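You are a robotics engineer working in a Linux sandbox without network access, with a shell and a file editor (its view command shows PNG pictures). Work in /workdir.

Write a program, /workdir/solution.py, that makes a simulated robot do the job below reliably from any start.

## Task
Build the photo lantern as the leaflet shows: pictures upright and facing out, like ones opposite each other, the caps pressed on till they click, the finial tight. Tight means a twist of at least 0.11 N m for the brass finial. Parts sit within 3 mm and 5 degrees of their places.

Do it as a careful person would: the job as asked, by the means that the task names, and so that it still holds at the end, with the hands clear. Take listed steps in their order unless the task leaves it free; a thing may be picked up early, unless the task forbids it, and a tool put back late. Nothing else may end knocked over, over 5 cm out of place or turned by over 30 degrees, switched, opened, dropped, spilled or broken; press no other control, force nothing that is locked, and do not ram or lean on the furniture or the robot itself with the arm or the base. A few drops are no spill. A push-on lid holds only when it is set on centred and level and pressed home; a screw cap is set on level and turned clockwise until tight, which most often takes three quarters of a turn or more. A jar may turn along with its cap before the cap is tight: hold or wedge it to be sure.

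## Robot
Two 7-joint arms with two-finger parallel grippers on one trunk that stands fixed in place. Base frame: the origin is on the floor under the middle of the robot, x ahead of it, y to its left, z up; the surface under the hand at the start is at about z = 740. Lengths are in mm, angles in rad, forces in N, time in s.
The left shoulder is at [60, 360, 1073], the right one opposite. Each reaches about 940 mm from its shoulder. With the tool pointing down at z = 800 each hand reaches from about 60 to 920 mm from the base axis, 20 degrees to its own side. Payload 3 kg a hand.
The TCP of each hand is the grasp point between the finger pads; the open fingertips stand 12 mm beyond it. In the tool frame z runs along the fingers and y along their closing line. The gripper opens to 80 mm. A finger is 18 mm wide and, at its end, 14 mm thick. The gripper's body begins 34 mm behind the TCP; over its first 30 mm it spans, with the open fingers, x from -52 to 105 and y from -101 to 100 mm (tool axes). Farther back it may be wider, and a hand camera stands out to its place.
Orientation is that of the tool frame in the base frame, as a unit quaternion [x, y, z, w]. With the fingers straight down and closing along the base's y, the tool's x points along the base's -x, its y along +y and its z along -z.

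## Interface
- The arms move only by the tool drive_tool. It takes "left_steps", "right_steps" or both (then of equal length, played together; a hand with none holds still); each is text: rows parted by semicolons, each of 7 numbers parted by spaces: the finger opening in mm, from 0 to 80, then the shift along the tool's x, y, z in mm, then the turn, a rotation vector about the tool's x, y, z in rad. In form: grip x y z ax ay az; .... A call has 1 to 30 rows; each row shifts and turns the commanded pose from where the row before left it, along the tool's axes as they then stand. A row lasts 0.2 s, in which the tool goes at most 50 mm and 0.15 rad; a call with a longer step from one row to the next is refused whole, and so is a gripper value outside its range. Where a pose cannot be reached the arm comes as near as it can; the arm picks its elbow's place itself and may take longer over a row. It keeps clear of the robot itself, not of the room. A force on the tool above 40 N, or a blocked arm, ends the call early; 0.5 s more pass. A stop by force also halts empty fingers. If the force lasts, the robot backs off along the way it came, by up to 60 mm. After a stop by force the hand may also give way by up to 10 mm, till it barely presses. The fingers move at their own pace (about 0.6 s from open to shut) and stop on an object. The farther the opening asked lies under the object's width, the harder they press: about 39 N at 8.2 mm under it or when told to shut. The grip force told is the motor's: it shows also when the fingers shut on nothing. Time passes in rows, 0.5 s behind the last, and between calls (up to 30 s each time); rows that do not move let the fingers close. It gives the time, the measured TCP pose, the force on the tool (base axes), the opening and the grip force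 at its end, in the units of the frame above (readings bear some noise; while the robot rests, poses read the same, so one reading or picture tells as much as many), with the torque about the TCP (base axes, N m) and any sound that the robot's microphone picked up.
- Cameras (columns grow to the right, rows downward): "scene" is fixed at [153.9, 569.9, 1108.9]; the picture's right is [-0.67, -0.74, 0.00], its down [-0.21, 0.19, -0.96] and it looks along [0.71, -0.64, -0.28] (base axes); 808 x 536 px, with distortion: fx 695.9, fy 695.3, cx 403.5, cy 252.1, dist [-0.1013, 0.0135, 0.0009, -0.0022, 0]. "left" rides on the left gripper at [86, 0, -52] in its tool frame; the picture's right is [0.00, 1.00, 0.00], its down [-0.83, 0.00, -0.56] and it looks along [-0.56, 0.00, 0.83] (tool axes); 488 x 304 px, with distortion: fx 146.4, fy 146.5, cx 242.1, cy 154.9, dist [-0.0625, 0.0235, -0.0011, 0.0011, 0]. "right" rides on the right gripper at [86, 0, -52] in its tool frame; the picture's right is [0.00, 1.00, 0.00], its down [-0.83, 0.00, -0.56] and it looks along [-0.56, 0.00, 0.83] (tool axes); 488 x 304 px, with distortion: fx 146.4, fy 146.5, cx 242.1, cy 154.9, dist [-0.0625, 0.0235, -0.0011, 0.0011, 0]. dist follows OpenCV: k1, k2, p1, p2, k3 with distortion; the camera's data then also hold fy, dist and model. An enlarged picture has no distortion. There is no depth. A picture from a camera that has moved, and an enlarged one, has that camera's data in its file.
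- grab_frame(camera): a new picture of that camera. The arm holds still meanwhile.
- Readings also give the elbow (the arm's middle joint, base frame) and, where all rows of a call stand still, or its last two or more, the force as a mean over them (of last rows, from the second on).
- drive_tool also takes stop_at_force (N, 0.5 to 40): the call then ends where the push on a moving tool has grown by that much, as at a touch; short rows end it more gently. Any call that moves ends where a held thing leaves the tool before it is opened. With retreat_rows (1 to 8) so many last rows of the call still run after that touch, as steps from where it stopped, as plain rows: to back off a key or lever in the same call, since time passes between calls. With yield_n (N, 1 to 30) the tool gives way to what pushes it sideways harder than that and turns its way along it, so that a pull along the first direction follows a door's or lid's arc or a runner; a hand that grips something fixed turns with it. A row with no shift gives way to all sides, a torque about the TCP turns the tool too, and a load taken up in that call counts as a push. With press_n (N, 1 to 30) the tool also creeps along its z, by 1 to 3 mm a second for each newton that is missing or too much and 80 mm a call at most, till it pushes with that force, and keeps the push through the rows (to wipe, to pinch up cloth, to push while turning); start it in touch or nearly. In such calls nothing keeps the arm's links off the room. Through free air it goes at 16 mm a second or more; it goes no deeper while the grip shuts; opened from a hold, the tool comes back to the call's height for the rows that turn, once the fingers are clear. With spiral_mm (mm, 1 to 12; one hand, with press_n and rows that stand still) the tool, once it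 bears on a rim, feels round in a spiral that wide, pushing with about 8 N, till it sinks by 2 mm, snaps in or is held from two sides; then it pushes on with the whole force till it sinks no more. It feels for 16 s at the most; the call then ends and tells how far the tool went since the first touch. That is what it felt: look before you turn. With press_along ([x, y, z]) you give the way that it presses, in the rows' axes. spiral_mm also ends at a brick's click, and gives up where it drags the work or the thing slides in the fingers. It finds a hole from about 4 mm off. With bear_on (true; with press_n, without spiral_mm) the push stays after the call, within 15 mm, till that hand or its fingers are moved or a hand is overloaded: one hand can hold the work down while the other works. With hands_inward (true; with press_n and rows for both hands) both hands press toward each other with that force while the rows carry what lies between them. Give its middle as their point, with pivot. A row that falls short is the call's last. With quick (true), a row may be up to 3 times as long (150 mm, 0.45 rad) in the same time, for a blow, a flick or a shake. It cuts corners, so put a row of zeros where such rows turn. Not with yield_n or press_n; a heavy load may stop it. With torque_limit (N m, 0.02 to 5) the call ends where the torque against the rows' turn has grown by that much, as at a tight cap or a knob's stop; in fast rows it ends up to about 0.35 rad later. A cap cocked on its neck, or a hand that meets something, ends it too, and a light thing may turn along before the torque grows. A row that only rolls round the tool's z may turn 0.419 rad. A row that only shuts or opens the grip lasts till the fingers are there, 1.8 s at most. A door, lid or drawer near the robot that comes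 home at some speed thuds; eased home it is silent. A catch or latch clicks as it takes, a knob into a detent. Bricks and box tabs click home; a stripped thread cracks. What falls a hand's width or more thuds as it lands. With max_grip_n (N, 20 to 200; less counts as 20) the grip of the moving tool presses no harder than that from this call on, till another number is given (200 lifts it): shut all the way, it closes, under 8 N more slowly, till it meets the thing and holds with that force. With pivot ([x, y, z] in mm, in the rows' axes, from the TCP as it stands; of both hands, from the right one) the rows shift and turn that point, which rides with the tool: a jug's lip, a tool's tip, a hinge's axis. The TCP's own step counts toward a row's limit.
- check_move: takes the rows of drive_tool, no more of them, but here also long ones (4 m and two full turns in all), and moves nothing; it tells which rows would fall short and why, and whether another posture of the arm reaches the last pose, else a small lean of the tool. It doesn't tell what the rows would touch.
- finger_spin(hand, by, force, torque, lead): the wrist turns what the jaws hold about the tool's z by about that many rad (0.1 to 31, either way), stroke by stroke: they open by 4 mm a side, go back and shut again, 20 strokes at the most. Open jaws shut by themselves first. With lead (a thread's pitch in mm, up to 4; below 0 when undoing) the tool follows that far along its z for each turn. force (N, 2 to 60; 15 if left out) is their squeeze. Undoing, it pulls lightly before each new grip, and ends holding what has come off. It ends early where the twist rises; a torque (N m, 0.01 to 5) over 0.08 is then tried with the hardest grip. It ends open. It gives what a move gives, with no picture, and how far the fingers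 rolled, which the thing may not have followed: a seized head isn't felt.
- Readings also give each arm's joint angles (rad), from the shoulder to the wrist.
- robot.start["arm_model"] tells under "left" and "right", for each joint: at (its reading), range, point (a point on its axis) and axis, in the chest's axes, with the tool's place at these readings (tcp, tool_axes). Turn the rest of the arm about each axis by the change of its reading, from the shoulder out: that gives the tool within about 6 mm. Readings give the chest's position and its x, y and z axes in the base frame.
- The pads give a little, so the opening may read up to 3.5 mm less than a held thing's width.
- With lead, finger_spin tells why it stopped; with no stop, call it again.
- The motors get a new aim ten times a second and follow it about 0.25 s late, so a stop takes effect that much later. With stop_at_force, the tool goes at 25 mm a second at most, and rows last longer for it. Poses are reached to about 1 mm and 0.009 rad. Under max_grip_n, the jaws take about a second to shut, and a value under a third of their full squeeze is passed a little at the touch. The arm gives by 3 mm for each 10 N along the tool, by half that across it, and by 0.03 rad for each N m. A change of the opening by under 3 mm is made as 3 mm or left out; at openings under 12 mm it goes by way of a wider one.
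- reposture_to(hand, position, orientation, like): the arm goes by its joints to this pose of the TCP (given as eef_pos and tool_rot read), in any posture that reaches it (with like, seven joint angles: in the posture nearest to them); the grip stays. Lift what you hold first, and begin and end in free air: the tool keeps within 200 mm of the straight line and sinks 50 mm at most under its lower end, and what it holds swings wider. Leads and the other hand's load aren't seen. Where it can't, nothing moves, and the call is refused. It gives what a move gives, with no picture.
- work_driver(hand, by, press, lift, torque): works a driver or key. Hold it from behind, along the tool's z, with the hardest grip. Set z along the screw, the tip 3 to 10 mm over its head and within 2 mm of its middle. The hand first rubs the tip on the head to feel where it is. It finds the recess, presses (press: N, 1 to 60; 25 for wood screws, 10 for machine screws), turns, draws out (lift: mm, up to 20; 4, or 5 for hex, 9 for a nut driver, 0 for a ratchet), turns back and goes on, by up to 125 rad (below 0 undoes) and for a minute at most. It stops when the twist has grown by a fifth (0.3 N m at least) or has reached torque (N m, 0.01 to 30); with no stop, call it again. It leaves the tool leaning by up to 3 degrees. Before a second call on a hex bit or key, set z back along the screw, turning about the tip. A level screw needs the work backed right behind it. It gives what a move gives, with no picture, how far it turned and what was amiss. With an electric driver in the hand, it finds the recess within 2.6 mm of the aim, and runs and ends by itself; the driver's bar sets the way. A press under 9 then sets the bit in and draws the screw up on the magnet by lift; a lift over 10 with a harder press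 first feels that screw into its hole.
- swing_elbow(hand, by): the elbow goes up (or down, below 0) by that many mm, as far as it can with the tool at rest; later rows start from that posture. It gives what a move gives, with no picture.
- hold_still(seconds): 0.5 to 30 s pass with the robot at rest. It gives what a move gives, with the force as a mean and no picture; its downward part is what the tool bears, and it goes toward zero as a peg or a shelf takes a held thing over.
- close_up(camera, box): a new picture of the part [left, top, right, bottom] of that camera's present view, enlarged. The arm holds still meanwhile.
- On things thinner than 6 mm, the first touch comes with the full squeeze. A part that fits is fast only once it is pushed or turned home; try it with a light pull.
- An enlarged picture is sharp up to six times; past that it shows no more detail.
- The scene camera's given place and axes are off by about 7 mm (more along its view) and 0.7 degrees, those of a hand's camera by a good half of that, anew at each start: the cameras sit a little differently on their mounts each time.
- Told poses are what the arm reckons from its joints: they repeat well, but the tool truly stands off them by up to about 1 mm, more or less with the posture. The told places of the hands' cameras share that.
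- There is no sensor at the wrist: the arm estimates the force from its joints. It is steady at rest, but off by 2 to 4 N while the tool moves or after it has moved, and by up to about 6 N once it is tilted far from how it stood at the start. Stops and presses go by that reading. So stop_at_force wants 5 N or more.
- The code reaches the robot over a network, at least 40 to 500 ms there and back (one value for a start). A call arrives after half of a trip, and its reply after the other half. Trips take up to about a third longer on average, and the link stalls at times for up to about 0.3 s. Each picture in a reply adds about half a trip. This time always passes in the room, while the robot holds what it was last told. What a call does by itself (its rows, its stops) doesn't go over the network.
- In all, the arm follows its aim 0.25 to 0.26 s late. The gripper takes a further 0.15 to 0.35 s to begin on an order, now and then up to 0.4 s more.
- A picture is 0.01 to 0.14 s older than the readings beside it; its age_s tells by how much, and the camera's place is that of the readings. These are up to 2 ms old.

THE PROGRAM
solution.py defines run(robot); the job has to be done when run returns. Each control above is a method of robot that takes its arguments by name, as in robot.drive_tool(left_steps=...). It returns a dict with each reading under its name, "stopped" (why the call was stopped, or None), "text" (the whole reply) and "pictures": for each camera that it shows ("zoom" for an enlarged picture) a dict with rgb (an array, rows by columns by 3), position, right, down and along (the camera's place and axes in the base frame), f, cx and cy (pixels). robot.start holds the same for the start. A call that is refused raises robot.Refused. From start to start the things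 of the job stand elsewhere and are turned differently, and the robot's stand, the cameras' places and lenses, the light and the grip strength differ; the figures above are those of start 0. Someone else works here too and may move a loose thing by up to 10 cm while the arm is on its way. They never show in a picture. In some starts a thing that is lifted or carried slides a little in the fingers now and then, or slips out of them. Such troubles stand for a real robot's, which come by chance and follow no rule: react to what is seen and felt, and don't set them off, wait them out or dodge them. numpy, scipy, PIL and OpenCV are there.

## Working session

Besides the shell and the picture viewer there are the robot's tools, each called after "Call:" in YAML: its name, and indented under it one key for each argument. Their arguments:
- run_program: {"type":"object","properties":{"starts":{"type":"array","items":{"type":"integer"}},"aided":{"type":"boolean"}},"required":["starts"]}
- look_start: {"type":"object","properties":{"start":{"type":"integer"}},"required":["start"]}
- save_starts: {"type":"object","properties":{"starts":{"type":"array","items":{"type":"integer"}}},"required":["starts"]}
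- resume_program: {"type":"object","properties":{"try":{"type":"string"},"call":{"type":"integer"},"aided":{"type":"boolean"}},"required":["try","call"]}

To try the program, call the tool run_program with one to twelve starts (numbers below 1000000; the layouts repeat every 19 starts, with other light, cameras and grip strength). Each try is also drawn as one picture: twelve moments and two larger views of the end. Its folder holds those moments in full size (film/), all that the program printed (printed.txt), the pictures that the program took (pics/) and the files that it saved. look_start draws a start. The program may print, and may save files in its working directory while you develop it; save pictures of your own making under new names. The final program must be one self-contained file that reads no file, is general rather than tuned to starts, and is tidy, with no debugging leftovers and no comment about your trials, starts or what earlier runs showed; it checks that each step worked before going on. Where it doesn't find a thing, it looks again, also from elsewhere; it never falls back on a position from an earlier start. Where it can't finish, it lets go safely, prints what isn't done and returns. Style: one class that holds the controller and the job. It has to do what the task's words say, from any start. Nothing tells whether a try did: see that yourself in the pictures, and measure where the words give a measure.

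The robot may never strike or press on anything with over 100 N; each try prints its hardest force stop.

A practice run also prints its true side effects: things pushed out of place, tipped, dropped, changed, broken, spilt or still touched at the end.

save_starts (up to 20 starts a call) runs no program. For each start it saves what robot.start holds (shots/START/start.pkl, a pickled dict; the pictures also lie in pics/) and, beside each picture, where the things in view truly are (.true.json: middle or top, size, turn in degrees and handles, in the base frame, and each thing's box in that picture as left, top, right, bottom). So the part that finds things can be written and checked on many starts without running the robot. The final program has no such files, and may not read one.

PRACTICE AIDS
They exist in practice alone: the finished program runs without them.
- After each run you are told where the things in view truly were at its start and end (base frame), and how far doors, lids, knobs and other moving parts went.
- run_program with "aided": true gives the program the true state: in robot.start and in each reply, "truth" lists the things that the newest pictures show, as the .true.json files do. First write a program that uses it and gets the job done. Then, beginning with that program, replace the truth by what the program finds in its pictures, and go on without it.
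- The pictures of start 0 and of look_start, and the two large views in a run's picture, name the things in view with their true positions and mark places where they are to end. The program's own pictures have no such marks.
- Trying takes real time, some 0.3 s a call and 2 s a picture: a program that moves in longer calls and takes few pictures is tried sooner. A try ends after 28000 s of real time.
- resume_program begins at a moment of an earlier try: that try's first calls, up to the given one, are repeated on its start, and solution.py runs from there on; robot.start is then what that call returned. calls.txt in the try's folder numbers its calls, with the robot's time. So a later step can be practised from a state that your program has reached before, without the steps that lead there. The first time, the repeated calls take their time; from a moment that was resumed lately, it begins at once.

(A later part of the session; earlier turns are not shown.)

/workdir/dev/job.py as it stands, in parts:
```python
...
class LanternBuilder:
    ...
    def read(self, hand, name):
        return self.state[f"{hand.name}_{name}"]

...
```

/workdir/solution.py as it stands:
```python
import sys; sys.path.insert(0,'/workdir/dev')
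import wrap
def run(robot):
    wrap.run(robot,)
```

```bash
cd /workdir/dev && sed -n 861,1290p p5_job.py
```

```text
        """Three places on the table, handy for this arm, with most room round them."""
        spots = np.array([(x, y * hand.side) for x in range(620, 741, 20) for y in range(-140, 361, 20)], float)
        room, size = np.full(len(spots), 120.0), np.linalg.norm(np.ptp(SKINS[thing.kind], axis=0)) / 2
        for other in self.things:
            if other is not thing:
                points = place(other.T, SKINS[other.kind])
                away = KDTree(points[:, :2]).query(spots)[0]
                room = np.minimum(room, (away > size) * away * (1 if points[:, 2].max() > self.table + 40 else 1.7))
        merit = np.where(room > 45, room - 0.08 * np.linalg.norm(spots - (660, 220 * hand.side), axis=1), -np.inf)
        best = []
        while len(best) < 3 and merit.max() > -np.inf:
            best.append(spots[merit.argmax()])
            merit[np.linalg.norm(spots - best[-1], axis=1) < 60] = -np.inf
        return best

    @staticmethod
    def over_floor(at, floor, yaw, tilt):
        """The tool at a place, or as much over it as the fingers need; yaw and tilt in degrees."""
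        return tool_pose((*at[:2], max(at[2], floor + finger_depth(tilt) + 1.5)), yaw * DEG, tilt * DEG)

    def ways_to_set_up(self, thing):
        """Ways to take a fallen thing and to tilt the tool afterwards, as (cost, tool pose, opening, later tilts).

        Taken across its axis, it is turned toward upright: so far that it drops on its foot, or else onto
        its side. Where it lies too close to something for that, it is taken askew and only moved.
        """
        kit, tilts = KIT[thing.kind], range(-60, 61, 5)
        width, floor = np.ptp(SKINS[thing.kind][:, 1]), place(thing.T, SKINS[thing.kind])[:, 2].min()
        ends = [thing.T] + [thing.T @ pose(2 * MIDDLES[thing.kind], (math.pi, 0, 0))] * (thing.kind in TWO_ENDED)
        for T, skew, tilt in itertools.product(ends, range(0, 360, 15), tilts):
            lean, yaw = lean_of(T) / DEG, math.atan2(T[1, 2], T[0, 2]) / DEG + skew
            if skew % 180 == 0 or lean > 170:
                left = {last: abs(lean + (last - tilt) * (1 if skew == 180 else -1)) for last in tilts}
                later = {last: left[last] / 4 if left[last] <= kit.topple else 25 + abs(left[last] - 90) / 2
                         for last in tilts}
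                take = self.over_floor(place(T, (0, 0, kit.waist)), floor, yaw, tilt)
                yield (tilt / 40) ** 2, take, min(80.0, width + kit.spare), later
            if T is thing.T and tilt % 10 == 0 and abs(wrap(skew, 180)) <= kit.skew:
                take = self.over_floor(place(T, (0, 0, SKINS[thing.kind][:, 2].mean())), floor, yaw, tilt)
                for short in (0, 5):
                    cost = (tilt / 40) ** 2 + 40 + abs(wrap(skew, 90)) / 5 + 2 * short
                    yield cost, take @ pose((0, 0, -short)), min(80.0, 1.4 * width + 10), {tilt: 0}

    def plan_setting_up(self, thing):
        """The best plan to take a fallen thing to a free spot."""
        others = [other for other in self.things if other is not thing]
        ways, best = sorted(self.ways_to_set_up(thing), key=lambda way: way[0]), Record(cost=math.inf)
        for hand in self.hands:
            spots = self.free_spots(hand, thing)

            @functools.cache
            def putting(height, tilt, opening):
                puts = [(n + (tilt / 40) ** 2, self.over_floor((*spot, self.table + height), self.table, yaw, tilt))
                        for n, spot in enumerate(spots) for yaw in range(0, 360, 30)]
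                return self.easiest_of(hand, puts, opening, others, 30)

            for cost, take, opening, later in ways:
                if cost + 3 < best.cost:
                    cost = self.easiest_of(hand, [(cost, take)], opening, self.things, 30)[0]
                grip = inv(thing.T) @ take
                for tilt in sorted(later, key=later.get):
                    if cost + later[tilt] + 1.5 < best.cost:
                        under = place(tool_pose((0, 0, 0), 0, tilt * DEG) @ inv(grip), SKINS[thing.kind])[:, 2].min()
                        effort, put = putting(round(-under), tilt, opening)
                        if cost + later[tilt] + effort < best.cost:
                            best = make_plan(cost + later[tilt] + effort, hand, thing, take, put, grip)
                            best.origin, best.opening, best.widths = put @ best.hold, opening, (5, opening - 2)
        if best.cost == math.inf:
            raise Setback(f"no grip reaches the fallen {thing.kind}")
        return best

    def plan_for_pane(self, thing):
        """The best plan to take a fallen pane by its side edges and stand it in the rack.

        Where no grip allows that, it is laid on a free spot so that the next grip will.
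        """
        others = [other for other in self.things if other is not thing]
        best = Record(cost=math.inf)

        def edge_grip(face, end, height, tilt):
            on_face = pose((1.2 * face, 0, height), (0, face * math.pi / 2, 0)) @ upright(0, 0, 0, (face * end > 0) * math.pi)
            return on_face @ tool_pose((0, 0, finger_depth(tilt)), 0, tilt * DEG)

        @functools.cache
        def lying(face):
            """Handy poses on the table with this face up, and the effort to take it from there."""
            flat = spun(thing.kind, pose(-MIDDLES[thing.kind]), (0, -face * math.pi / 2, 0))
            poses = [upright(*spot, self.table + 1.2, yaw * DEG) @ flat
                     for spot in self.free_spots(self.hands[0], thing) for yaw in range(0, 360, 15)]
            again = [self.easiest_of(self.hands[0], [(30, T @ edge_grip(face, 1, 76, -50))], 84, others, 30)[0] for T in poses]
            return [(cost, T) for cost, T in zip(again, poses) if cost < math.inf]

        shapes = itertools.product(self.hands, (1, -1), (1, -1), (76, 60, 43, 26, 10), range(-55, 26, 5))
        for hand, face, end, height, tilt in shapes:
            grip = edge_grip(face, end, height, tilt)
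            cost = (tilt / 40) ** 2 + abs(height - 43) / 40
            cost, take = self.easiest_of(hand, [(cost, thing.T @ grip)], 84, others, 30)
            goals = [(0, rack.T @ slot, rack, slot) for rack in self.all_of("rack") for slot in SLOTS if height > 43
                     and all(math.dist(place(rack.T @ slot, MIDDLES["pane"]), middle_of(other)) > 60 for other in others
                             if other.kind in PANES)]
            if cost + 30 < best.cost:
                goals += [(extra, T, None, None) for extra, T in lying(face)]
            for extra, T, host, seat in goals:
                if cost + extra + 1.5 < best.cost:
                    effort, put = self.easiest_of(hand, [(cost + extra, T @ grip)], 80, others, 30)
                    if effort < best.cost:
                        best = make_plan(effort, hand, thing, take, put, grip)
                        best.host, best.seat, best.entry, best.origin = host, seat, GROOVE, thing.T if host else T
                        best.edgewise, best.opening, best.widths = True, 80.0, (74, 79.4)
        if best.cost == math.inf:
            raise Setback(f"no grip reaches the fallen {thing.kind}")
        return best

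    def set_up(self, thing):
        """Take a fallen thing one move toward standing, and look at it anew."""
        plan = self.plan_for_pane(thing) if thing.kind in PANES else self.plan_setting_up(thing)
        self.take(plan)
        if plan.host:
            self.insert(plan)
            thing.doubtful = True
            self.let_go(plan)
        else:
            self.set_down(plan)
        self.seek(thing.kind)

    def set_down(self, plan):
        """Set the load down at the plan's origin, by touch."""
        hand = plan.hand
        goal = plan.origin @ plan.take @ inv(plan.grip) @ inv(hand.hold)
        self.travel(hand, goal)
        self.go(hand, [raised(goal, 14)], 20)
        self.go(hand, [raised(goal, -1.5)], 2, stop_at_force=7)
        plan.thing.doubtful = True
        self.let_go(plan)

    # ------------------------------------------------------------ seating a part

    def measure(self, plan, reach, enough):
        """Measure a part and the lantern together; gives how well the pictures bear the part out.

        The part is sought where it should be and, unless the support for that is enough, more widely.
        """
        hand, thing, base = plan.hand, plan.thing, plan.host.T
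        if hand.load:
            frame, spans = self.tool(hand), {0: (12, 0.6), 2: (14, 0.7), 4: (0.2, 0.012)}
            tight, wide = np.array([0.7, 0.3, 0.7, 0.004, 0.006, 0.004]), np.array([6, 0.5, 8, 0.01, 0.1, 0.01])
            thing.T = frame @ plan.hold
        else:
            frame, spans = thing.T, {2: (12, 0.7)}
            tight, wide = np.array([0.7, 0.7, 0.7, 0.004, 0.004, 0.01]), np.array([1, 1, 8, 0.03, 0.03, 0.02])
        views = [self.snap_thing(hand.name, thing, 6), self.snap_thing(hand.name, plan.host, 5)]
        mouth = raised(base @ plan.seat, plan.entry)
        if hand.load and thing.T[2, 3] > mouth[2, 3]:
            foot = SKINS[thing.kind][SKINS[thing.kind][:, 2] < 12]
            views.append(self.snap(hand.name, [place(T, foot) for T in (mouth, thing.T)], 8))
        onlookers = ["scene"] * self.scene_helps + [self.other(hand).name] * (thing.kind in PANES or not self.scene_helps)
        views += [self.snap_thing(camera, seen, 8) for camera in onlookers for seen in (thing, plan.host)]
        hosts = [plan.host] + [other for other in self.all_of("frame", "roof") if other.fast]
        spreads = dict(base=np.array([reach, reach, 0.6, 0.001, 0.001, 0.004 * reach]), part=tight)
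        spreads.update({camera: np.array([1.5, 1.5, 1.5, 0.001, 0.001, 0.002]) for camera in onlookers})
        spreads.update({host.kind: np.array([0.5, 0.5, 0.4, 0.002, 0.002, 0.01]) for host in hosts[1:]})
        values = {name: np.zeros(6) for name in spreads}
        of_part, of_base = [], []
        for view in views:
            drift = [(view.camera, base, 1)] if view.camera in onlookers else []
            of_part.append(self.sight(view, thing, [("part", frame, 1)] + drift))
            for host in hosts:
                own = [] if host is plan.host else [(host.kind, host.T, 1)]
                of_base.append(self.sight(view, host, own + [("base", base, 1)] + drift))
        near = [s for s in of_base if s.view.camera == hand.name]
        if reach > 3:
            vote(near, values, "base", {0: (reach, 0.6), 1: (reach, 0.6), 5: (0.008 * reach, 0.01)}, 2 * reach)
        refine(of_base, values, spreads, (2.5, 1.6))
        refine(of_part + of_base, values, spreads, (2, 1.4, 1, 0.7))
        self.judge(of_part + of_base, values)
        if max(support_of(near), support_of(of_base)) < (0.5 if reach > 3 else 0.25):
            raise Setback(f"the {plan.host.kind} is not where it was")
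        support, slid = support_of(of_part, blind=0.5), None
        if support < enough:
            trial = dict(values, part=np.zeros(6))
            vote(of_part, trial, "part", spans, 28)
            refine(of_part + of_base, trial, dict(spreads, part=wide), (2, 1.4, 1, 0.7))
            self.judge(of_part + of_base, trial)
            if support_of(of_part) > max(support + 0.06, 0.6) and sum(s.count for s in of_part) > 60:
                values, support, slid = trial, support_of(of_part), True
        for host, s in zip(hosts, near):
            self.shift_thing(host, moved(s, values))
        thing.T = moved(of_part[0], values)
        if hand.load:
            hand.hold = inv(frame) @ thing.T
            plan.hold = hand.hold if slid else plan.hold
        return support

    def seated(self, plan, T):
        """The pose of a part in its seat that lies nearest in turn to T."""
        seat = plan.host.T @ plan.seat
        for host in self.all_of({"roof": "frame", "finial": "roof"}.get(plan.thing.kind)):
            seat = host.T @ inv(host.seat) @ plan.seat
        folds, turn = KIT[plan.thing.kind].folds, yaw_of(inv(seat) @ T)
        return seat @ pose(turn=(0, 0, turn - wrap(turn, 2 * math.pi / folds) * (folds <= 4)))

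    def seat_goal(self, plan):
        """The tool pose that has the load in its seat."""
        return self.seated(plan, plan.put @ plan.hand.hold) @ inv(plan.hand.hold)

    def off_seat(self, plan, T):
        """How far a part at T is beside its seat, over it, and turned from it."""
        seat = self.seated(plan, T)
        away = T[:3, 3] - seat[:3, 3]
        return math.hypot(*away[:2]), float(away[2]), gap(T, seat)[1]

    def line_up(self, plan):
        """Bring the load just over its seat, till the cameras show it in line."""
        hand, thing = plan.hand, plan.thing
        self.travel(hand, raised(self.seat_goal(plan), plan.entry + 6))
        if self.measure(plan, 7, 0.95) < 0.35:
            raise Setback(f"the {thing.kind} is not in the fingers as it should be")
        if self.off_seat(plan, thing.T)[1] > plan.entry + 35:
            self.go(hand, [raised(self.seat_goal(plan), plan.entry + 20)], 25)
        for height in (6, 5, 4, 4):
            if self.go(hand, [raised(self.seat_goal(plan), plan.entry + height)], 20, stop_at_force=9):
                raise Setback(f"the {thing.kind} met something over its seat")
            self.drive(hand, [STILL])
            self.measure(plan, 3, 0.8)
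            beside, _, angle = self.off_seat(plan, hand.aim @ hand.hold)
            if beside < 0.45 and angle < 0.008:
                break

    def lower(self, plan, feel):
        """Let the load down into its seat, with feel also feeling round for it; tells whether it is there."""
        hand, thing, kit = plan.hand, plan.thing, KIT[plan.thing.kind]
        goal = self.seat_goal(plan)
        legs = [(plan.entry + 3, 5)] + [(plan.entry - 6, 1.5), (7, 5)] * (plan.entry > 30) + [(-1.5, 1.5)]
        for force in (7, 10):
            for height, step in legs:
                if hand.aim[2, 3] > goal[2, 3] + height - 2 and self.go(hand, [raised(goal, height)], step,
                                                                        stop_at_force=force):
                    break
            if self.off_seat(plan, thing.T)[1] < kit.rest:
                break
            if feel and force == 7 and self.off_seat(plan, thing.T)[1] > plan.entry - 8:
                self.press(hand, 9, 5, spiral_mm=2.5)
                goal = pose((*(hand.aim - goal)[:2, 3], 0)) @ goal
        felt = self.off_seat(plan, thing.T)[1]
        if felt > kit.rest + 8:
            return False
        self.drive(hand, [STILL])
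        self.measure(plan, 2, 0.5 if felt < kit.rest else 0.95)
        beside, over, _ = self.off_seat(plan, thing.T)
        return beside < 3 and over < kit.rest + 1

    def insert(self, plan):
        for attempt in range(3):
            self.line_up(plan)
            self.heard = ""
            if self.lower(plan, feel=attempt > 0):
                return
        raise Setback(f"the {plan.thing.kind} does not go in")

    def leave_in_seat(self, plan):
        """Take a part to be in its seat till a look tells otherwise."""
        thing = plan.thing
        thing.T = self.seated(plan, plan.put @ plan.hand.hold)
        thing.seat = plan.seat @ pose(turn=(0, 0, yaw_of(inv(self.base.T @ plan.seat) @ thing.T)))

    def confirm(self, plan, reach):
        """How far over its seat a part shows that the hand has left; infinite if askew, None if it isn't there."""
        thing = plan.thing
        thing.T = self.seated(plan, thing.T)
        if self.measure(plan, reach, 0.5) < 0.3:
            return None
        beside, over, _ = self.off_seat(plan, thing.T)
        if beside > 3 or lean_of(thing.T) > 5 * DEG:
            return math.inf
        if thing.kind not in ("frame", "roof"):
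            thing.T = raised(self.seated(plan, thing.T), over)
        return over

    # ------------------------------------------------------------ making fast

    def click_on(self, plan):
        """Press a cap home with the shut fingertips; tells whether it was heard to click."""
        hand, thing = plan.hand, plan.thing
        if "snap" not in self.heard:
            self.set_grip(hand, 0)
            top = pose(place(thing.T, (0, 0, CAP_TOP)))
            top[:3, :3] = hand.aim[:3, :3]
            top = top @ pose((0, 0, -FINGER_TIP))
            self.go(hand, [raised(top, 6)])
            self.go(hand, [raised(top, -5)], 1.5, stop_at_force=7)
            self.press(hand, 29, 10)
            if "snap" not in self.heard:
                self.go(hand, [raised(hand.aim, -14)], 0.7, stop_at_force=36 - self.read(hand, "wrist_force")[2])
            self.go(hand, [raised(top, 25)], 15)
        return "snap" in self.heard

    def screw_on(self, hand):
        """Spin the finial down till the twist rises, and once more to be sure; tells whether it is tight."""
        tight = False
        for _ in range(8):
            reply = self.call("finger_spin", hand=hand.name, by=1.0 if tight else 20, lead=1.0, force=18, torque=0.18)
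            self.forget_aim(hand)
            was_tight, tight = tight, "torque asked for" in str(reply["stopped"])
            if was_tight and tight:
                return True
        return False

    # ------------------------------------------------------------ the steps

    def put_in(self, plan):
        self.insert(plan)
        plan.hand.load = None
        self.leave_in_seat(plan)
        self.finish(plan)

    def finish(self, plan):
        """With the fingers round a seated part: make it fast, leave it and check it."""
        hand, thing = plan.hand, plan.thing
        tight = thing.kind != "finial" or self.screw_on(hand)
        self.let_go(plan)
        over = self.confirm(plan, 2)
        if over is None or over > 3:
            raise Setback(f"the {thing.kind} does not sit in its seat")
        thing.fast = self.click_on(plan) if thing.kind == "cap" else tight
        if not thing.fast:
            raise Setback(f"the {thing.kind} is not fast")

    def revisit(self, thing):
        """Look again at a part that was left in or near its seat, and do what it still needs."""
        plan = self.handle(thing, thing.T)
        plan.host, plan.seat, self.heard = self.base, thing.seat, ""
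        self.park(self.other(plan.hand))
        plan.hand.grip = 60.0
        self.travel(plan.hand, thing.T @ plan.take)
        over = self.confirm(plan, 5)
        if over is None:
            thing.seat = None
            raise Setback(f"the {thing.kind} is not in the lantern")
        if over > max(KIT[thing.kind].rest, 3):
            self.take(plan)
            thing.seat = None
            self.put_in(plan)
        elif thing.kind in ("cap", "finial"):
            self.reach_for(plan)
            self.finish(plan)
        else:
            thing.fast = True

    def advance(self, kind):
        """Get one more part of a kind built in, going on from wherever it was left."""
        for hand in self.hands:
            if hand.load:
                return self.carry_on(hand.plan)
        for thing in self.all_of(kind):
            if thing.seat is not None and not thing.fast:
                return self.revisit(thing)
        self.seek(kind)
        for _ in range(5):
            if self.loose(kind) and not self.standing(kind):
                self.set_up(self.loose(kind)[0])
        if kind == "frame" and self.standing("finial") and self.allot("finial")[0] >= OUT_OF_REACH:
            self.draw_in("finial", OUT_OF_REACH)
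        plan = self.choose(kind)
        self.take(plan)
        return self.put_in(plan)

    def carry_on(self, plan):
        """Seat a part that is still in the hand, or set it down if the grip no longer suits."""
        hand, thing = plan.hand, plan.thing
        self.park(self.other(hand))
        put = None
        if plan.host is self.base:
            _, put = self.easiest(hand, thing, self.base.T @ plan.seat, inv(hand.hold), KIT[thing.kind].entry + 10)
        if put is None:
            self.set_down(plan)
            raise Setback(f"the {thing.kind} had to be set down")
        plan.put = put
        self.put_in(plan)

    def back_off(self):
        """Take both hands straight up out of whatever went wrong."""
        for hand in self.hands:
            self.forget_aim(hand)
            if not hand.load and self.read(hand, "grip_force") > 5:
                self.set_grip(hand, self.read(hand, "width") + 8)
            top = self.lifted(hand, hand.aim)
            if gap(hand.aim, top)[0] > 1:
                self.go(hand, [raised(hand.aim, min(20, gap(hand.aim, top)[0]))], 5)
                self.go(hand, [top], 20)

    def lacking(self, kind):
        return KIT[kind].count - sum(thing.fast for thing in self.all_of(kind))

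    def build(self):
        """Step by step through the leaflet; after a setback look at the bench anew and go on."""
        ready, setbacks = False, []
        while any(map(self.lacking, STEPS)) and len(setbacks) < 12 and max(map(setbacks.count, setbacks), default=0) < 5:
            try:
                if not ready:
                    self.back_off()
                    self.get_ready()
                self.advance(next(kind for kind in STEPS if self.lacking(kind)))
                ready, setbacks = True, []
            except Setback as setback:
                self.report(f"Setback: {setback}.")
                ready, setbacks = False, setbacks + [str(setback)]
        self.leave()

    def leave(self):
        """Let go safely, take the hands clear and tell what is not done."""
        with contextlib.suppress(Setback):
            self.back_off()
        for hand in self.hands:
            with contextlib.suppress(Setback):
                if hand.load:
                    self.set_down(hand.plan)
                self.park(hand)
        left = [f"{self.lacking(kind)} {kind}" for kind in STEPS if self.lacking(kind)]
        self.report("Not built in: " + ", ".join(left) + "." if left else "The lantern is built.")

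    def report(self, text):
        print(text)


def run(robot):
    LanternBuilder(robot).build()
```

```bash
cd /workdir/dev && cat wrap.py build.py around.sh lk.py fits.py; cat /tmp/t4.py; cat /tmp/ed.py; cat kin.py
```

```text
import os;os.environ['OMP_NUM_THREADS']=os.environ['OPENBLAS_NUM_THREADS']='1'
import pickle,time,os,sys,traceback,inspect,importlib.util,glob
spec=importlib.util.spec_from_file_location('job','/workdir/dev/job.py');job=importlib.util.module_from_spec(spec);spec.loader.exec_module(job)
globals().update({k:v for k,v in vars(job).items() if not k.startswith('__') and k!='run'})
np.set_printoptions(precision=2,suppress=True,linewidth=200)
def draw(view,items,name=''):
    im=view.rgb[:,:,::-1].astype(np.uint8).copy()
    for s,T in items:
        sc=scan_edges(Record(view=view,shape=s.shape,T=T,moves=[],others=s.others),{},.5)
        if sc is None:continue
        for p,t in zip(sc.pixels,sc.outer):cv2.circle(im,tuple(np.rint(p*8).astype(int)),6,(0,255,0) if t else (255,0,255),-1,cv2.LINE_AA,3)
    im=cv2.resize(im,(488,308),interpolation=cv2.INTER_AREA) if im.shape[1]>500 else im
    cv2.putText(im,name,(3,14),0,.5,(0,255,255),1);return im
class Proxy:
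    def __init__(s,r,n=0):s._r=r;s.n=n;s.start=r.start;s.Refused=r.Refused;s.f=open('log.txt','a');s.t0=time.time();s.truth=None;s.rec=None
    def record(s,name,k,r):
        if isinstance(s._r,Replay):return
        if s.rec is None:
            p=f'/workdir/rec/{time.time():.0f}_{os.getpid()}.pkl';s.rec=open(p,'wb');open('rec.txt','w').write(p);pickle.dump(dict(s.start),s.rec)
        pickle.dump((s.n,name,k,r),s.rec);s.rec.flush()
    def log(s,*a):print(*a,file=s.f,flush=True)
    def __getattr__(s,name):
        def f(**k):
            r=getattr(s._r,name)(**k);s.n+=1;s.record(name,k,r)
            if r.get('truth'):s.truth=r['truth']
            if name in('close_up','grab_frame'):return r
            h=k.get('hand') or ('left' if 'left_steps' in k else 'right' if 'right_steps' in k else None)
            who='<'.join(x.function for x in inspect.stack(0)[1:7] if x.function not in('call','drive','go','run','build','f','advance','put_in','main'))
            o={a:b for a,b in k.items() if not a.endswith('_steps') and a not in('hand','press_along')}
            if h and h+'_eef_pos' in r:
                s.log(f"#{s.n} t{r['t']} {h[0]} {who} n{k.get(h+'_steps','').count(';')+1} {o or ''} p{r[h+'_eef_pos']} F{r[h+'_wrist_force']} Mz{r[h+'_ft_torque'][2]} w{r[h+'_width']}/{r[h+'_grip_force']} q{r[h+'_joint angles'][3]:.2f},{r[h+'_joint angles'][6]:.2f}".replace(', ',','),(r['stopped'] or '')[:90],{a[:60]:b for a,b in r.items() if not a.startswith(('left_','right_','chest','left j','right j','stopped')) and a not in('t','text','stopped','pictures','truth')} or '')
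                if name!='drive_tool' or (r['stopped'] and 'as was asked' not in r['stopped']) or 'press_n' in k:s.log('    TEXT',' | '.join(l for l in r['text'].split('\n') if not l.startswith(('left_','right_','chest','t:','truth','left joints','right joints'))))
            elif name!='hold_still':s.log(f'#{s.n} {name} {who}',r['text'][:600])
            return r
        return f
class Dev(job.LanternBuilder):
    nfit=0
    def log(s,*a):s.robot.log(*a)
    def judge(s,sightings,values):
        sup=super().judge(sightings,values);st=[x.function for x in inspect.stack(0)[1:4]]
        if 'find' in st or 'pin_down' in st or 'make_out' in st or 'make_out_pane' in st:return sup
        if 'find_base' in st:s.log(f'  base? {sup:.2f}',moved(sightings[0],values)[:2,3]);return sup
        s.nfit+=1;V={}
        for x in sightings:V.setdefault(id(x.view),[]).append(x)
        ims=[draw(L[0].view,[(x,moved(x,values)) for x in L],f'{s.nfit} {st[0]}<{st[1]} '+' '.join(f'{x.share:.2f}' for x in L)) for L in list(V.values())[:6]]
        os.makedirs('fits',exist_ok=True);cv2.imwrite(f'fits/{s.nfit:04d}.jpg',np.hstack([cv2.resize(i,(488,308)) for i in ims]),[1,88])
        s.log(f'  fit{s.nfit} {st[0]}<{st[1]} {sup:.2f}',' '.join(f'{x.view.camera[0]}{x.share:.2f}/{x.count}' for x in sightings[:15]),' '.join(f'{k}={v*[1,1,1,1e3,1e3,1e3]}' for k,v in values.items() if v.any()))
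        return sup
    def take_stock(s,*a,**k):
        r=super().take_stock(*a,**k)
        s.log('STOCK',' '.join(f"{t.kind}({t.T[0,3]:.0f},{t.T[1,3]:.0f},{t.T[2,3]:.0f},{yaw_of(t.T)/DEG:.0f}|{getattr(t,'merit',0):.2f})" for t in s.things if t.kind!='board'));return r
    def choose(s,kind):
        t0=time.time();p=super().choose(kind);h=p.hand;T=p.thing.T@p.take
        s.log(f'PLAN {kind} {h.name} cost {p.cost:.1f} from {p.thing.T[:3,3]} seat {p.seat[:3,3]} tilt {math.asin(-p.grip[2,0])/DEG:.0f} spot {p.grip[:3,3]} yaw {s.twist(h,T)[0]/DEG:.0f}>{s.twist(h,p.put)[0]/DEG:.0f} stretch {s.stretch(h,T):.0f} {s.stretch(h,p.put):.0f} lean {math.asin(T[2,1])/DEG:.0f} ({time.time()-t0:.1f}s)');return p
    def make_out_pane(s,*a):return s.make_out(*a)
    def make_out(s,kind,at,views):
        t0=time.time();pickle.dump((kind,at,views,s.things,s.table,s.greys,(s.handled or s.base)),open(f'look{s.robot.n}.pkl','wb'));t=(super().make_out_pane if kind in PANES else super().make_out)(kind,at,views)
        if t:T,sup=s.locate(t,views,1,.02)
        s.log('MADE OUT',kind,'at',at,'call',s.robot.n,t and f'{middle_of(t)} face {-t.T[:3,0]} lean {lean_of(t.T)/DEG:.0f} head {math.atan2(t.T[1,2],t.T[0,2])/DEG:.0f} sup {sup:.2f} fit{s.nfit}',f'{time.time()-t0:.0f}s');return t
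    def plan_for_pane(s,thing):return s.plan_setting_up(thing)
    def plan_setting_up(s,thing):
        if hasattr(s.robot,'start'):pickle.dump({k:v for k,v in vars(s).items() if k not in('robot','state')},open(f'setup{s.robot.n}.pkl','wb'))
        t0=time.time();p=(super().plan_for_pane if thing.kind in PANES else super().plan_setting_up)(thing);h=p.hand;T=thing.T@p.take;P=p.put;tl=lambda T:f'yaw {s.twist(h,T)[0]/DEG:.0f} tilt {math.asin(-T[2,0])/DEG:.0f} at {T[:3,3]} str {s.stretch(h,T):.0f} bend {s.bend(h,T)/DEG:.0f}'
        s.log(f'SETUP {thing.kind} {h.name} cost {p.cost:.1f} {tl(T)} > {tl(P)} lean {lean_of(p.origin)/DEG:.0f} {p.host and p.host.kind} ({time.time()-t0:.0f}s)');return p
    def note_aim(s,hand,aim):
        T=s.tool(hand);super().note_aim(hand,aim);s.log('    aim',np.round(T[:3,3]-aim[:3,3],1),np.rint(turn_of(T@inv(aim))*1e3),f'{hand.doubt[0,0]**.5:.2f}')
    def off_seat(s,plan,T):
        r=super().off_seat(plan,T);w=inspect.stack(0)[1].function
        if getattr(s,'_l',None)!=r:s.log(f'  off<{w} {r[0]:.2f} {r[1]:.2f} {r[2]*1e3:.1f}')
        s._l=r;return r
    def report(s,text):s.log('REPORT',text,'| call',s.robot.n);print(text)
    def drag(s,t,shift):
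        s.log('WAY',t[0].kind,shift);return super().drag(t,shift)
    def advance(s,kind):
        d={k:v for k,v in vars(s).items() if k!='robot'};d['state']={k:v for k,v in s.state.items() if k!='pictures'}
        pickle.dump(d,open(f'state{s.robot.n}.pkl','wb'));s.log(f'==== {kind} call {s.robot.n} real {time.time()-s.robot.t0:.0f} cpu {time.process_time():.0f}')
        return super().advance(kind)
    drops=None;until=None
    def drive(s,hand,rows,**o):
        if s.drops and hand.load and hand.load.kind==s.drops[0][0] and hand.plan.host is s.base and [x.function for x in inspect.stack(0)[2:4]]==['travel','line_up']:
            kind,skip,f=s.drops[0]
            if skip:s.drops[0]=(kind,skip-1,f)
            else:
                s.drops.pop(0);k=max(1,int(f*(len(rows)-2)));s.log('DROP',kind,k,'of',len(rows))
                text=';'.join(' '.join(f'{v:.6f}' for v in(0 if i<k-1 else min(80,KIT[kind].width+12),*r)) for i,r in enumerate(rows[:min(k+2,30)]+[STILL]*2)[:30]) if 0 else ';'.join(' '.join(f'{v:.6f}' for v in(0 if i<k-1 else min(80,KIT[kind].width+12),*r)) for i,r in enumerate((rows[:k+1]+[STILL]*2)[:30]))
                s.call('drive_tool',**{hand.name+'_steps':text});s.forget_aim(hand);hand.grip=min(80,KIT[kind].width+12);rows=[STILL]
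        return super().drive(hand,rows,**o)
    def lacking(s,kind):
        if s.until and STEPS.index(kind)>STEPS.index(s.until):return 0
        return super().lacking(kind)
    resumed=False
    def get_ready(s):
        if s.resumed:s.resumed=False;return
        super().get_ready()
    def back_off(s):
        if not s.resumed:super().back_off()
def run(robot,resume=None,n=0,fn=None):
    if resume:
        b=Dev.__new__(Dev);vars(b).update(pickle.load(open(glob.glob(f'/workdir/runs/{resume}/state{n}.pkl')[0],'rb')));b.robot=Proxy(robot,n);b.resumed=True;[b.forget_aim(h) for h in b.hands if not hasattr(h,'aim')];[setattr(t,'T',pose(t.T[:3,3],turn_of(t.T))) for t in b.things]
    else:b=Dev(Proxy(robot))
    try:
        if fn and fn.endswith('.drops'):
            c=eval(open(fn).read());c=c.get(int(os.getcwd().split('start')[-1].split('/')[0]),c.get(0)) if not resume else c['r']
            b.drops,b.until=list(c[0]),c[1];b.build()
        elif fn:
            g=dict(globals());exec(open(fn).read(),g);g['main'](b)
        else:b.build()
    except Exception:
        b.log(traceback.format_exc());print(traceback.format_exc()[-500:])
    b.log(f'END real {time.time()-b.robot.t0:.0f} cpu {time.process_time():.0f}')

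class End(Exception):pass
class Replay:
    replay=True;Refused=KeyError
    def __init__(s,run,n):
        s.f=open(open(glob.glob(f'/workdir/runs/{run}/rec.txt')[0]).read(),'rb');s.start=pickle.load(s.f);s.n=n;s.last=10**9
    def __getattr__(s,name):
        def f(**k):
            while True:
                try:n,nm,kk,r=pickle.load(s.f)
                except EOFError:raise End()
                if n>s.n:break
            s.n=n
            if nm!=name or n>s.last:raise End(f'{n} {nm} {name}')
            return r
        return f
def replay(run,n,cls=None,last=10**9):
    os.makedirs('/workdir/runs/rep',exist_ok=True);os.system('rm -rf /workdir/runs/rep/*');os.chdir('/workdir/runs/rep');cls=cls or Dev;R=Replay(run,n);R.last=last
    if n:
        b=cls.__new__(cls);vars(b).update(pickle.load(open(glob.glob(f'/workdir/runs/{run}/state{n}.pkl')[0],'rb')));b.robot=Proxy(R,n);b.resumed=True
    else:b=cls(Proxy(R))
    try:b.build()
    except End as e:print('END',e)
    except job.Setback as e:print('Setback',e)
    return b
import sys
src=''.join(open(f'/workdir/dev/{f}.py').read() for f in('p1_geo','p2_shapes','p3_fit','p4_find','p5_job'))
open('/workdir/dev/job.py','w').write(src)
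if len(sys.argv)>1 and sys.argv[1]=='final':open('/workdir/solution.py','w').write(src)
else:open('/workdir/solution.py','w').write("import sys; sys.path.insert(0,'/workdir/dev')\nimport wrap\ndef run(robot):\n    wrap.run(robot,%s)\n"%', '.join(sys.argv[1:]))
#!/bin/bash
# around.sh RUN PATTERN BEFORE AFTER [COUNT]
grep -v "    aim" $(ls -d /workdir/runs/$1* | head -1)/log.txt | grep -v "base?" | sed -E "s/\{'stops so far[^}]*\}//; s/ Mz[-0-9.]+//; s/the force on the tool changed by as much.*/TOUCH/; s/ +/ /g" | grep -m ${5:-1} -B$3 -A$4 -E "$2" | cut -c1-${W:-200}
import sys;sys.path.insert(0,'/workdir/dev')
from wrap import *
from mont import mont
class B(job.LanternBuilder):
    def __init__(s):s.hands=[]
ims=[];cols=3
for a in sys.argv[1:]:
  for f in sorted(glob.glob(f'/workdir/runs/{a}.pkl')):
    kind,at,views,things,table,*more=pickle.load(open(f,'rb'));b=B();b.things=things;b.table=table
    if more:b.greys,b.handled=more
    t0=time.time();t=(b.make_out_pane if kind in PANES else b.make_out)(kind,at,views);cols=len(views)
    print(f[14:-4],kind,at[:2].round(),t and f'{middle_of(t).round()} face {-t.T[:3,0]} lean {lean_of(t.T)/DEG:.0f} head {math.atan2(t.T[1,2],t.T[0,2])/DEG:.0f} sup {b.locate(t,views,1,.02)[1]:.2f}',f'{time.time()-t0:.0f}s',flush=True)
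    ims+=[draw(v,[(b.sight(v,t,[]),t.T)] if t else [],f[14:-4]) for v in views]
mont(ims,cols if len(ims)<21 else 2*cols,'/tmp/a.png',.7 if len(ims)<21 else .4)
import sys,glob,cv2,numpy as np
d=sorted(glob.glob(f'/workdir/runs/{sys.argv[1]}*'))[0];ims=[]
for a in sys.argv[2:]:
    n,_,sel=a.partition(':');im=cv2.imread(f'{d}/fits/{int(n):04d}.jpg');T=[im[:,i:i+488] for i in range(0,im.shape[1],488)]
    ims+=[T[int(c)] for c in sel] if sel else T
from mont import mont
mont(ims,min(3,len(ims)),'/tmp/a.png',1)
import sys;sys.path.insert(0,'/workdir/dev')
from wrap import *
class L:
    n=0
    def log(s,*a):print('   ',*a,flush=True)
for f in sorted(glob.glob('/workdir/runs/'+sys.argv[1]+'.pkl')):
    b=Dev.__new__(Dev);vars(b).update(pickle.load(open(f,'rb')));b.robot=L()
    for t in [t for t in b.loose(*RESTS) if has_fallen(t) and KIT[t.kind].waist]:
        print(f[14:],t.kind,middle_of(t).round(),round(lean_of(t.T)/DEG),'head',round(math.atan2(t.T[1,2],t.T[0,2])/DEG))
        try:b.plan_setting_up(t)
        except job.Setback as e:print('   ',e)
class Ed:
    def __init__(s,f):s.f='/workdir/dev/'+f;s.s=open(s.f).read()
    def __enter__(s):return s
    def __exit__(s,t,*a):
        if t is None:open(s.f,'w').write(s.s)
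    def __call__(s,a,b):
        assert s.s.count(a)==1,(s.s.count(a),a)
        s.s=s.s.replace(a,b)
    def method(s,name,text,indent='    '):
        import re
        m=re.search(rf'^{indent}def {name}\(.*?(?=^{indent}(def |# ---|@)|^\S|\Z)',s.s,re.S|re.M) if indent else re.search(rf'^def {name}\(.*?(?=^[^\s)]|\Z)',s.s,re.S|re.M)
        assert m,name
        old=m.group(0);tail=old[len(old.rstrip('\n')):]
        s.s=s.s[:m.start()]+(text.strip('\n')+tail if text.strip() else '')+s.s[m.end():]
import numpy as np, pickle
from scipy.spatial.transform import Rotation as Ro
class Kin:
    def __init__(s,m,chest=(0,0,1073)):
        s.q0=np.array(m['at']);s.rng=np.array(m['range']);s.P=np.array(m['point'])+chest
        s.A=np.array(m['axis']);s.A/=np.linalg.norm(s.A,axis=1)[:,None]
        s.t=np.array(m['tcp'])+chest;s.R=Ro.from_matrix(np.array(m['tool_axes']).T).as_matrix()
    def fk(s,q):
        R=np.eye(3);t=np.zeros(3);ax=[];pt=[]
        for i in range(7):
            a=R@s.A[i];p=R@s.P[i]+t;ax.append(a);pt.append(p)
            Q=Ro.from_rotvec(a*(q[i]-s.q0[i])).as_matrix()
            R=Q@R;t=Q@(t-p)+p
        return R@s.t+t,R@s.R,np.array(ax),np.array(pt)
    def ik(s,p,R,q):
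        q=np.array(q,float)
        for it in range(150):
            t,Rr,ax,pt=s.fk(q)
            e=np.r_[p-t,300*Ro.from_matrix(R@Rr.T).as_rotvec()]
            if np.linalg.norm(e)<0.2:break
            J=np.vstack([np.cross(ax,t-pt).T,300*ax.T])
            dq=J.T@np.linalg.solve(J@J.T+100*np.eye(6),e)
            dq*=min(1,0.25/abs(dq).max())
            q=np.clip(q+dq,s.rng[:,0],s.rng[:,1])
        return q,np.linalg.norm(e)
def ori(yaw,tilt):
    # yaw deg about z from default; tilt>0: fingers point away from the camera side
    return Ro.from_euler('z',yaw,degrees=True).as_matrix()@np.diag([-1.,1,-1])@Ro.from_euler('y',-tilt,degrees=True).as_matrix()
if __name__=='__main__':
    d=pickle.load(open('/workdir/shots/0/start.pkl','rb'))
    k=Kin(d['arm_model']['right'])
    print(ori(0,20)[:,2])
    for name,p in [('post far',(906,-63,835)),('post',(868,-92,835)),('post',(857,-4,835)),('post up',(906,-63,900)),('rod',(817,-43,950)),('rod',(817,-43,840)),('base',(766,2,770)),('base',(766,45,940)),('rodL',(811,53,950)),('rodLn',(715,50,950))]:
        out=[]
        for tilt in range(0,61,5):
            q,e=k.ik(np.array(p,float),ori(0,tilt),k.q0)
            out.append(f'{q[3]:.2f}' if e<1 else f'-{e:.0f}-')
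        print(name,p,' '.join(out))
```

```bash
cd /workdir/dev && python3 build.py && (python3 -m pyflakes job.py || true) 2>&1 | head; cat > /tmp/undef.py <<'E'
import ast,sys,builtins,symtable
src=open('/workdir/dev/job.py').read()
top=symtable.symtable(src,'job','exec')
G={s.get_name() for s in top.get_symbols() if s.is_assigned() or s.is_imported() or s.is_namespace()}|set(dir(builtins))
def walk(t,path):
    for s in t.get_symbols():
        if s.is_global() and s.is_referenced() and s.get_name() not in G:print('undefined',path,s.get_name())
        if t.get_type()=='function' and s.is_local() and not s.is_referenced() and not s.is_parameter() and not s.get_name().startswith(('_','.')) and not any(s.get_name() in [x.get_name() for x in c.get_symbols()] for c in t.get_children()):print('unused',path,s.get_name())
    for c in t.get_children():walk(c,path+'.'+c.get_name())
walk(top,'')
import re
T=ast.parse(src)
names=[n.name for n in ast.walk(T) if isinstance(n,ast.FunctionDef)]+[t.id for n in T.body if isinstance(n,ast.Assign) for x in n.targets for t in ast.walk(x) if isinstance(t,ast.Name)]
for n in names:
    if len(re.findall(r'\b'+n+r'\b',src))<2 and n not in('run','__init__'):print('never used',n)
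attrs={n.attr for n in ast.walk(T) if isinstance(n,ast.Attribute) and isinstance(n.value,ast.Name) and n.value.id=='self' and isinstance(n.ctx,ast.Load)}
sets={n.attr for n in ast.walk(T) if isinstance(n,ast.Attribute) and isinstance(n.ctx,ast.Store)}|set(names)
print('no attr',attrs-sets)
print('long',[i+1 for i,l in enumerate(src.split('\n')) if len(l)>120])
E
python3 /tmp/undef.py; cat /tmp/x.drops 2>/dev/null; ls /workdir/runs | tail -20; df -h /workdir | tail -1
```

```text
python3.13: No module named pyflakes
unused .blocked c
unused .hand_boxes w
unused .scan_edges line
unused .refine doubt
unused .LanternBuilder.sight line
unused .LanternBuilder.locate frame
unused .LanternBuilder.find_base spent
unused .LanternBuilder.take_stock masked
unused .LanternBuilder.make_out_pane free
unused .LanternBuilder.seek plans
unused .LanternBuilder.nearness back
unused .LanternBuilder.clearance x
unused .LanternBuilder.straddle hinge
unused .LanternBuilder.ways_to_set_up left
unused .LanternBuilder.plan_for_pane.lying flat
unused .LanternBuilder.measure foot
never used strokes
no attr set()
long [509, 520, 527, 550, 876, 901, 962, 1142, 1239, 1329, 1451, 1517, 1623, 1632, 1698, 1939]
026_start117
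026_start15
027_start118
028_start0
028_start104
028_start15
028_start5
029_start1
029_start101
029_start102
029_start104
029_start106
029_start112
029_start116
029_start117
029_start119
029_start15
030_start15
031_start15
rep
/dev/vda        252G   20G   63G  24% /
```

```bash
cd /workdir/dev && cat > /tmp/x.drops <<'E'
{15:([('dog',0,.1),('hills',0,.3)],'hills'),
 116:([('dog',0,.2),('hills',1,.15)],'hills'),
 119:([('dog',1,.3),('hills',0,.2)],'hills'),
 104:([('dog',0,.45),('hills',0,.1)],'hills'),
 101:([('dog',0,.6),('hills',1,.4)],'hills'),
 106:([('dog',1,.8),('hills',0,.55)],'hills'),
 0:([],None)}
E
python3 build.py "None,0,'/tmp/x.drops'"; cat /workdir/solution.py
```

```text
import sys; sys.path.insert(0,'/workdir/dev')
import wrap
def run(robot):
    wrap.run(robot,None,0,'/tmp/x.drops')
```

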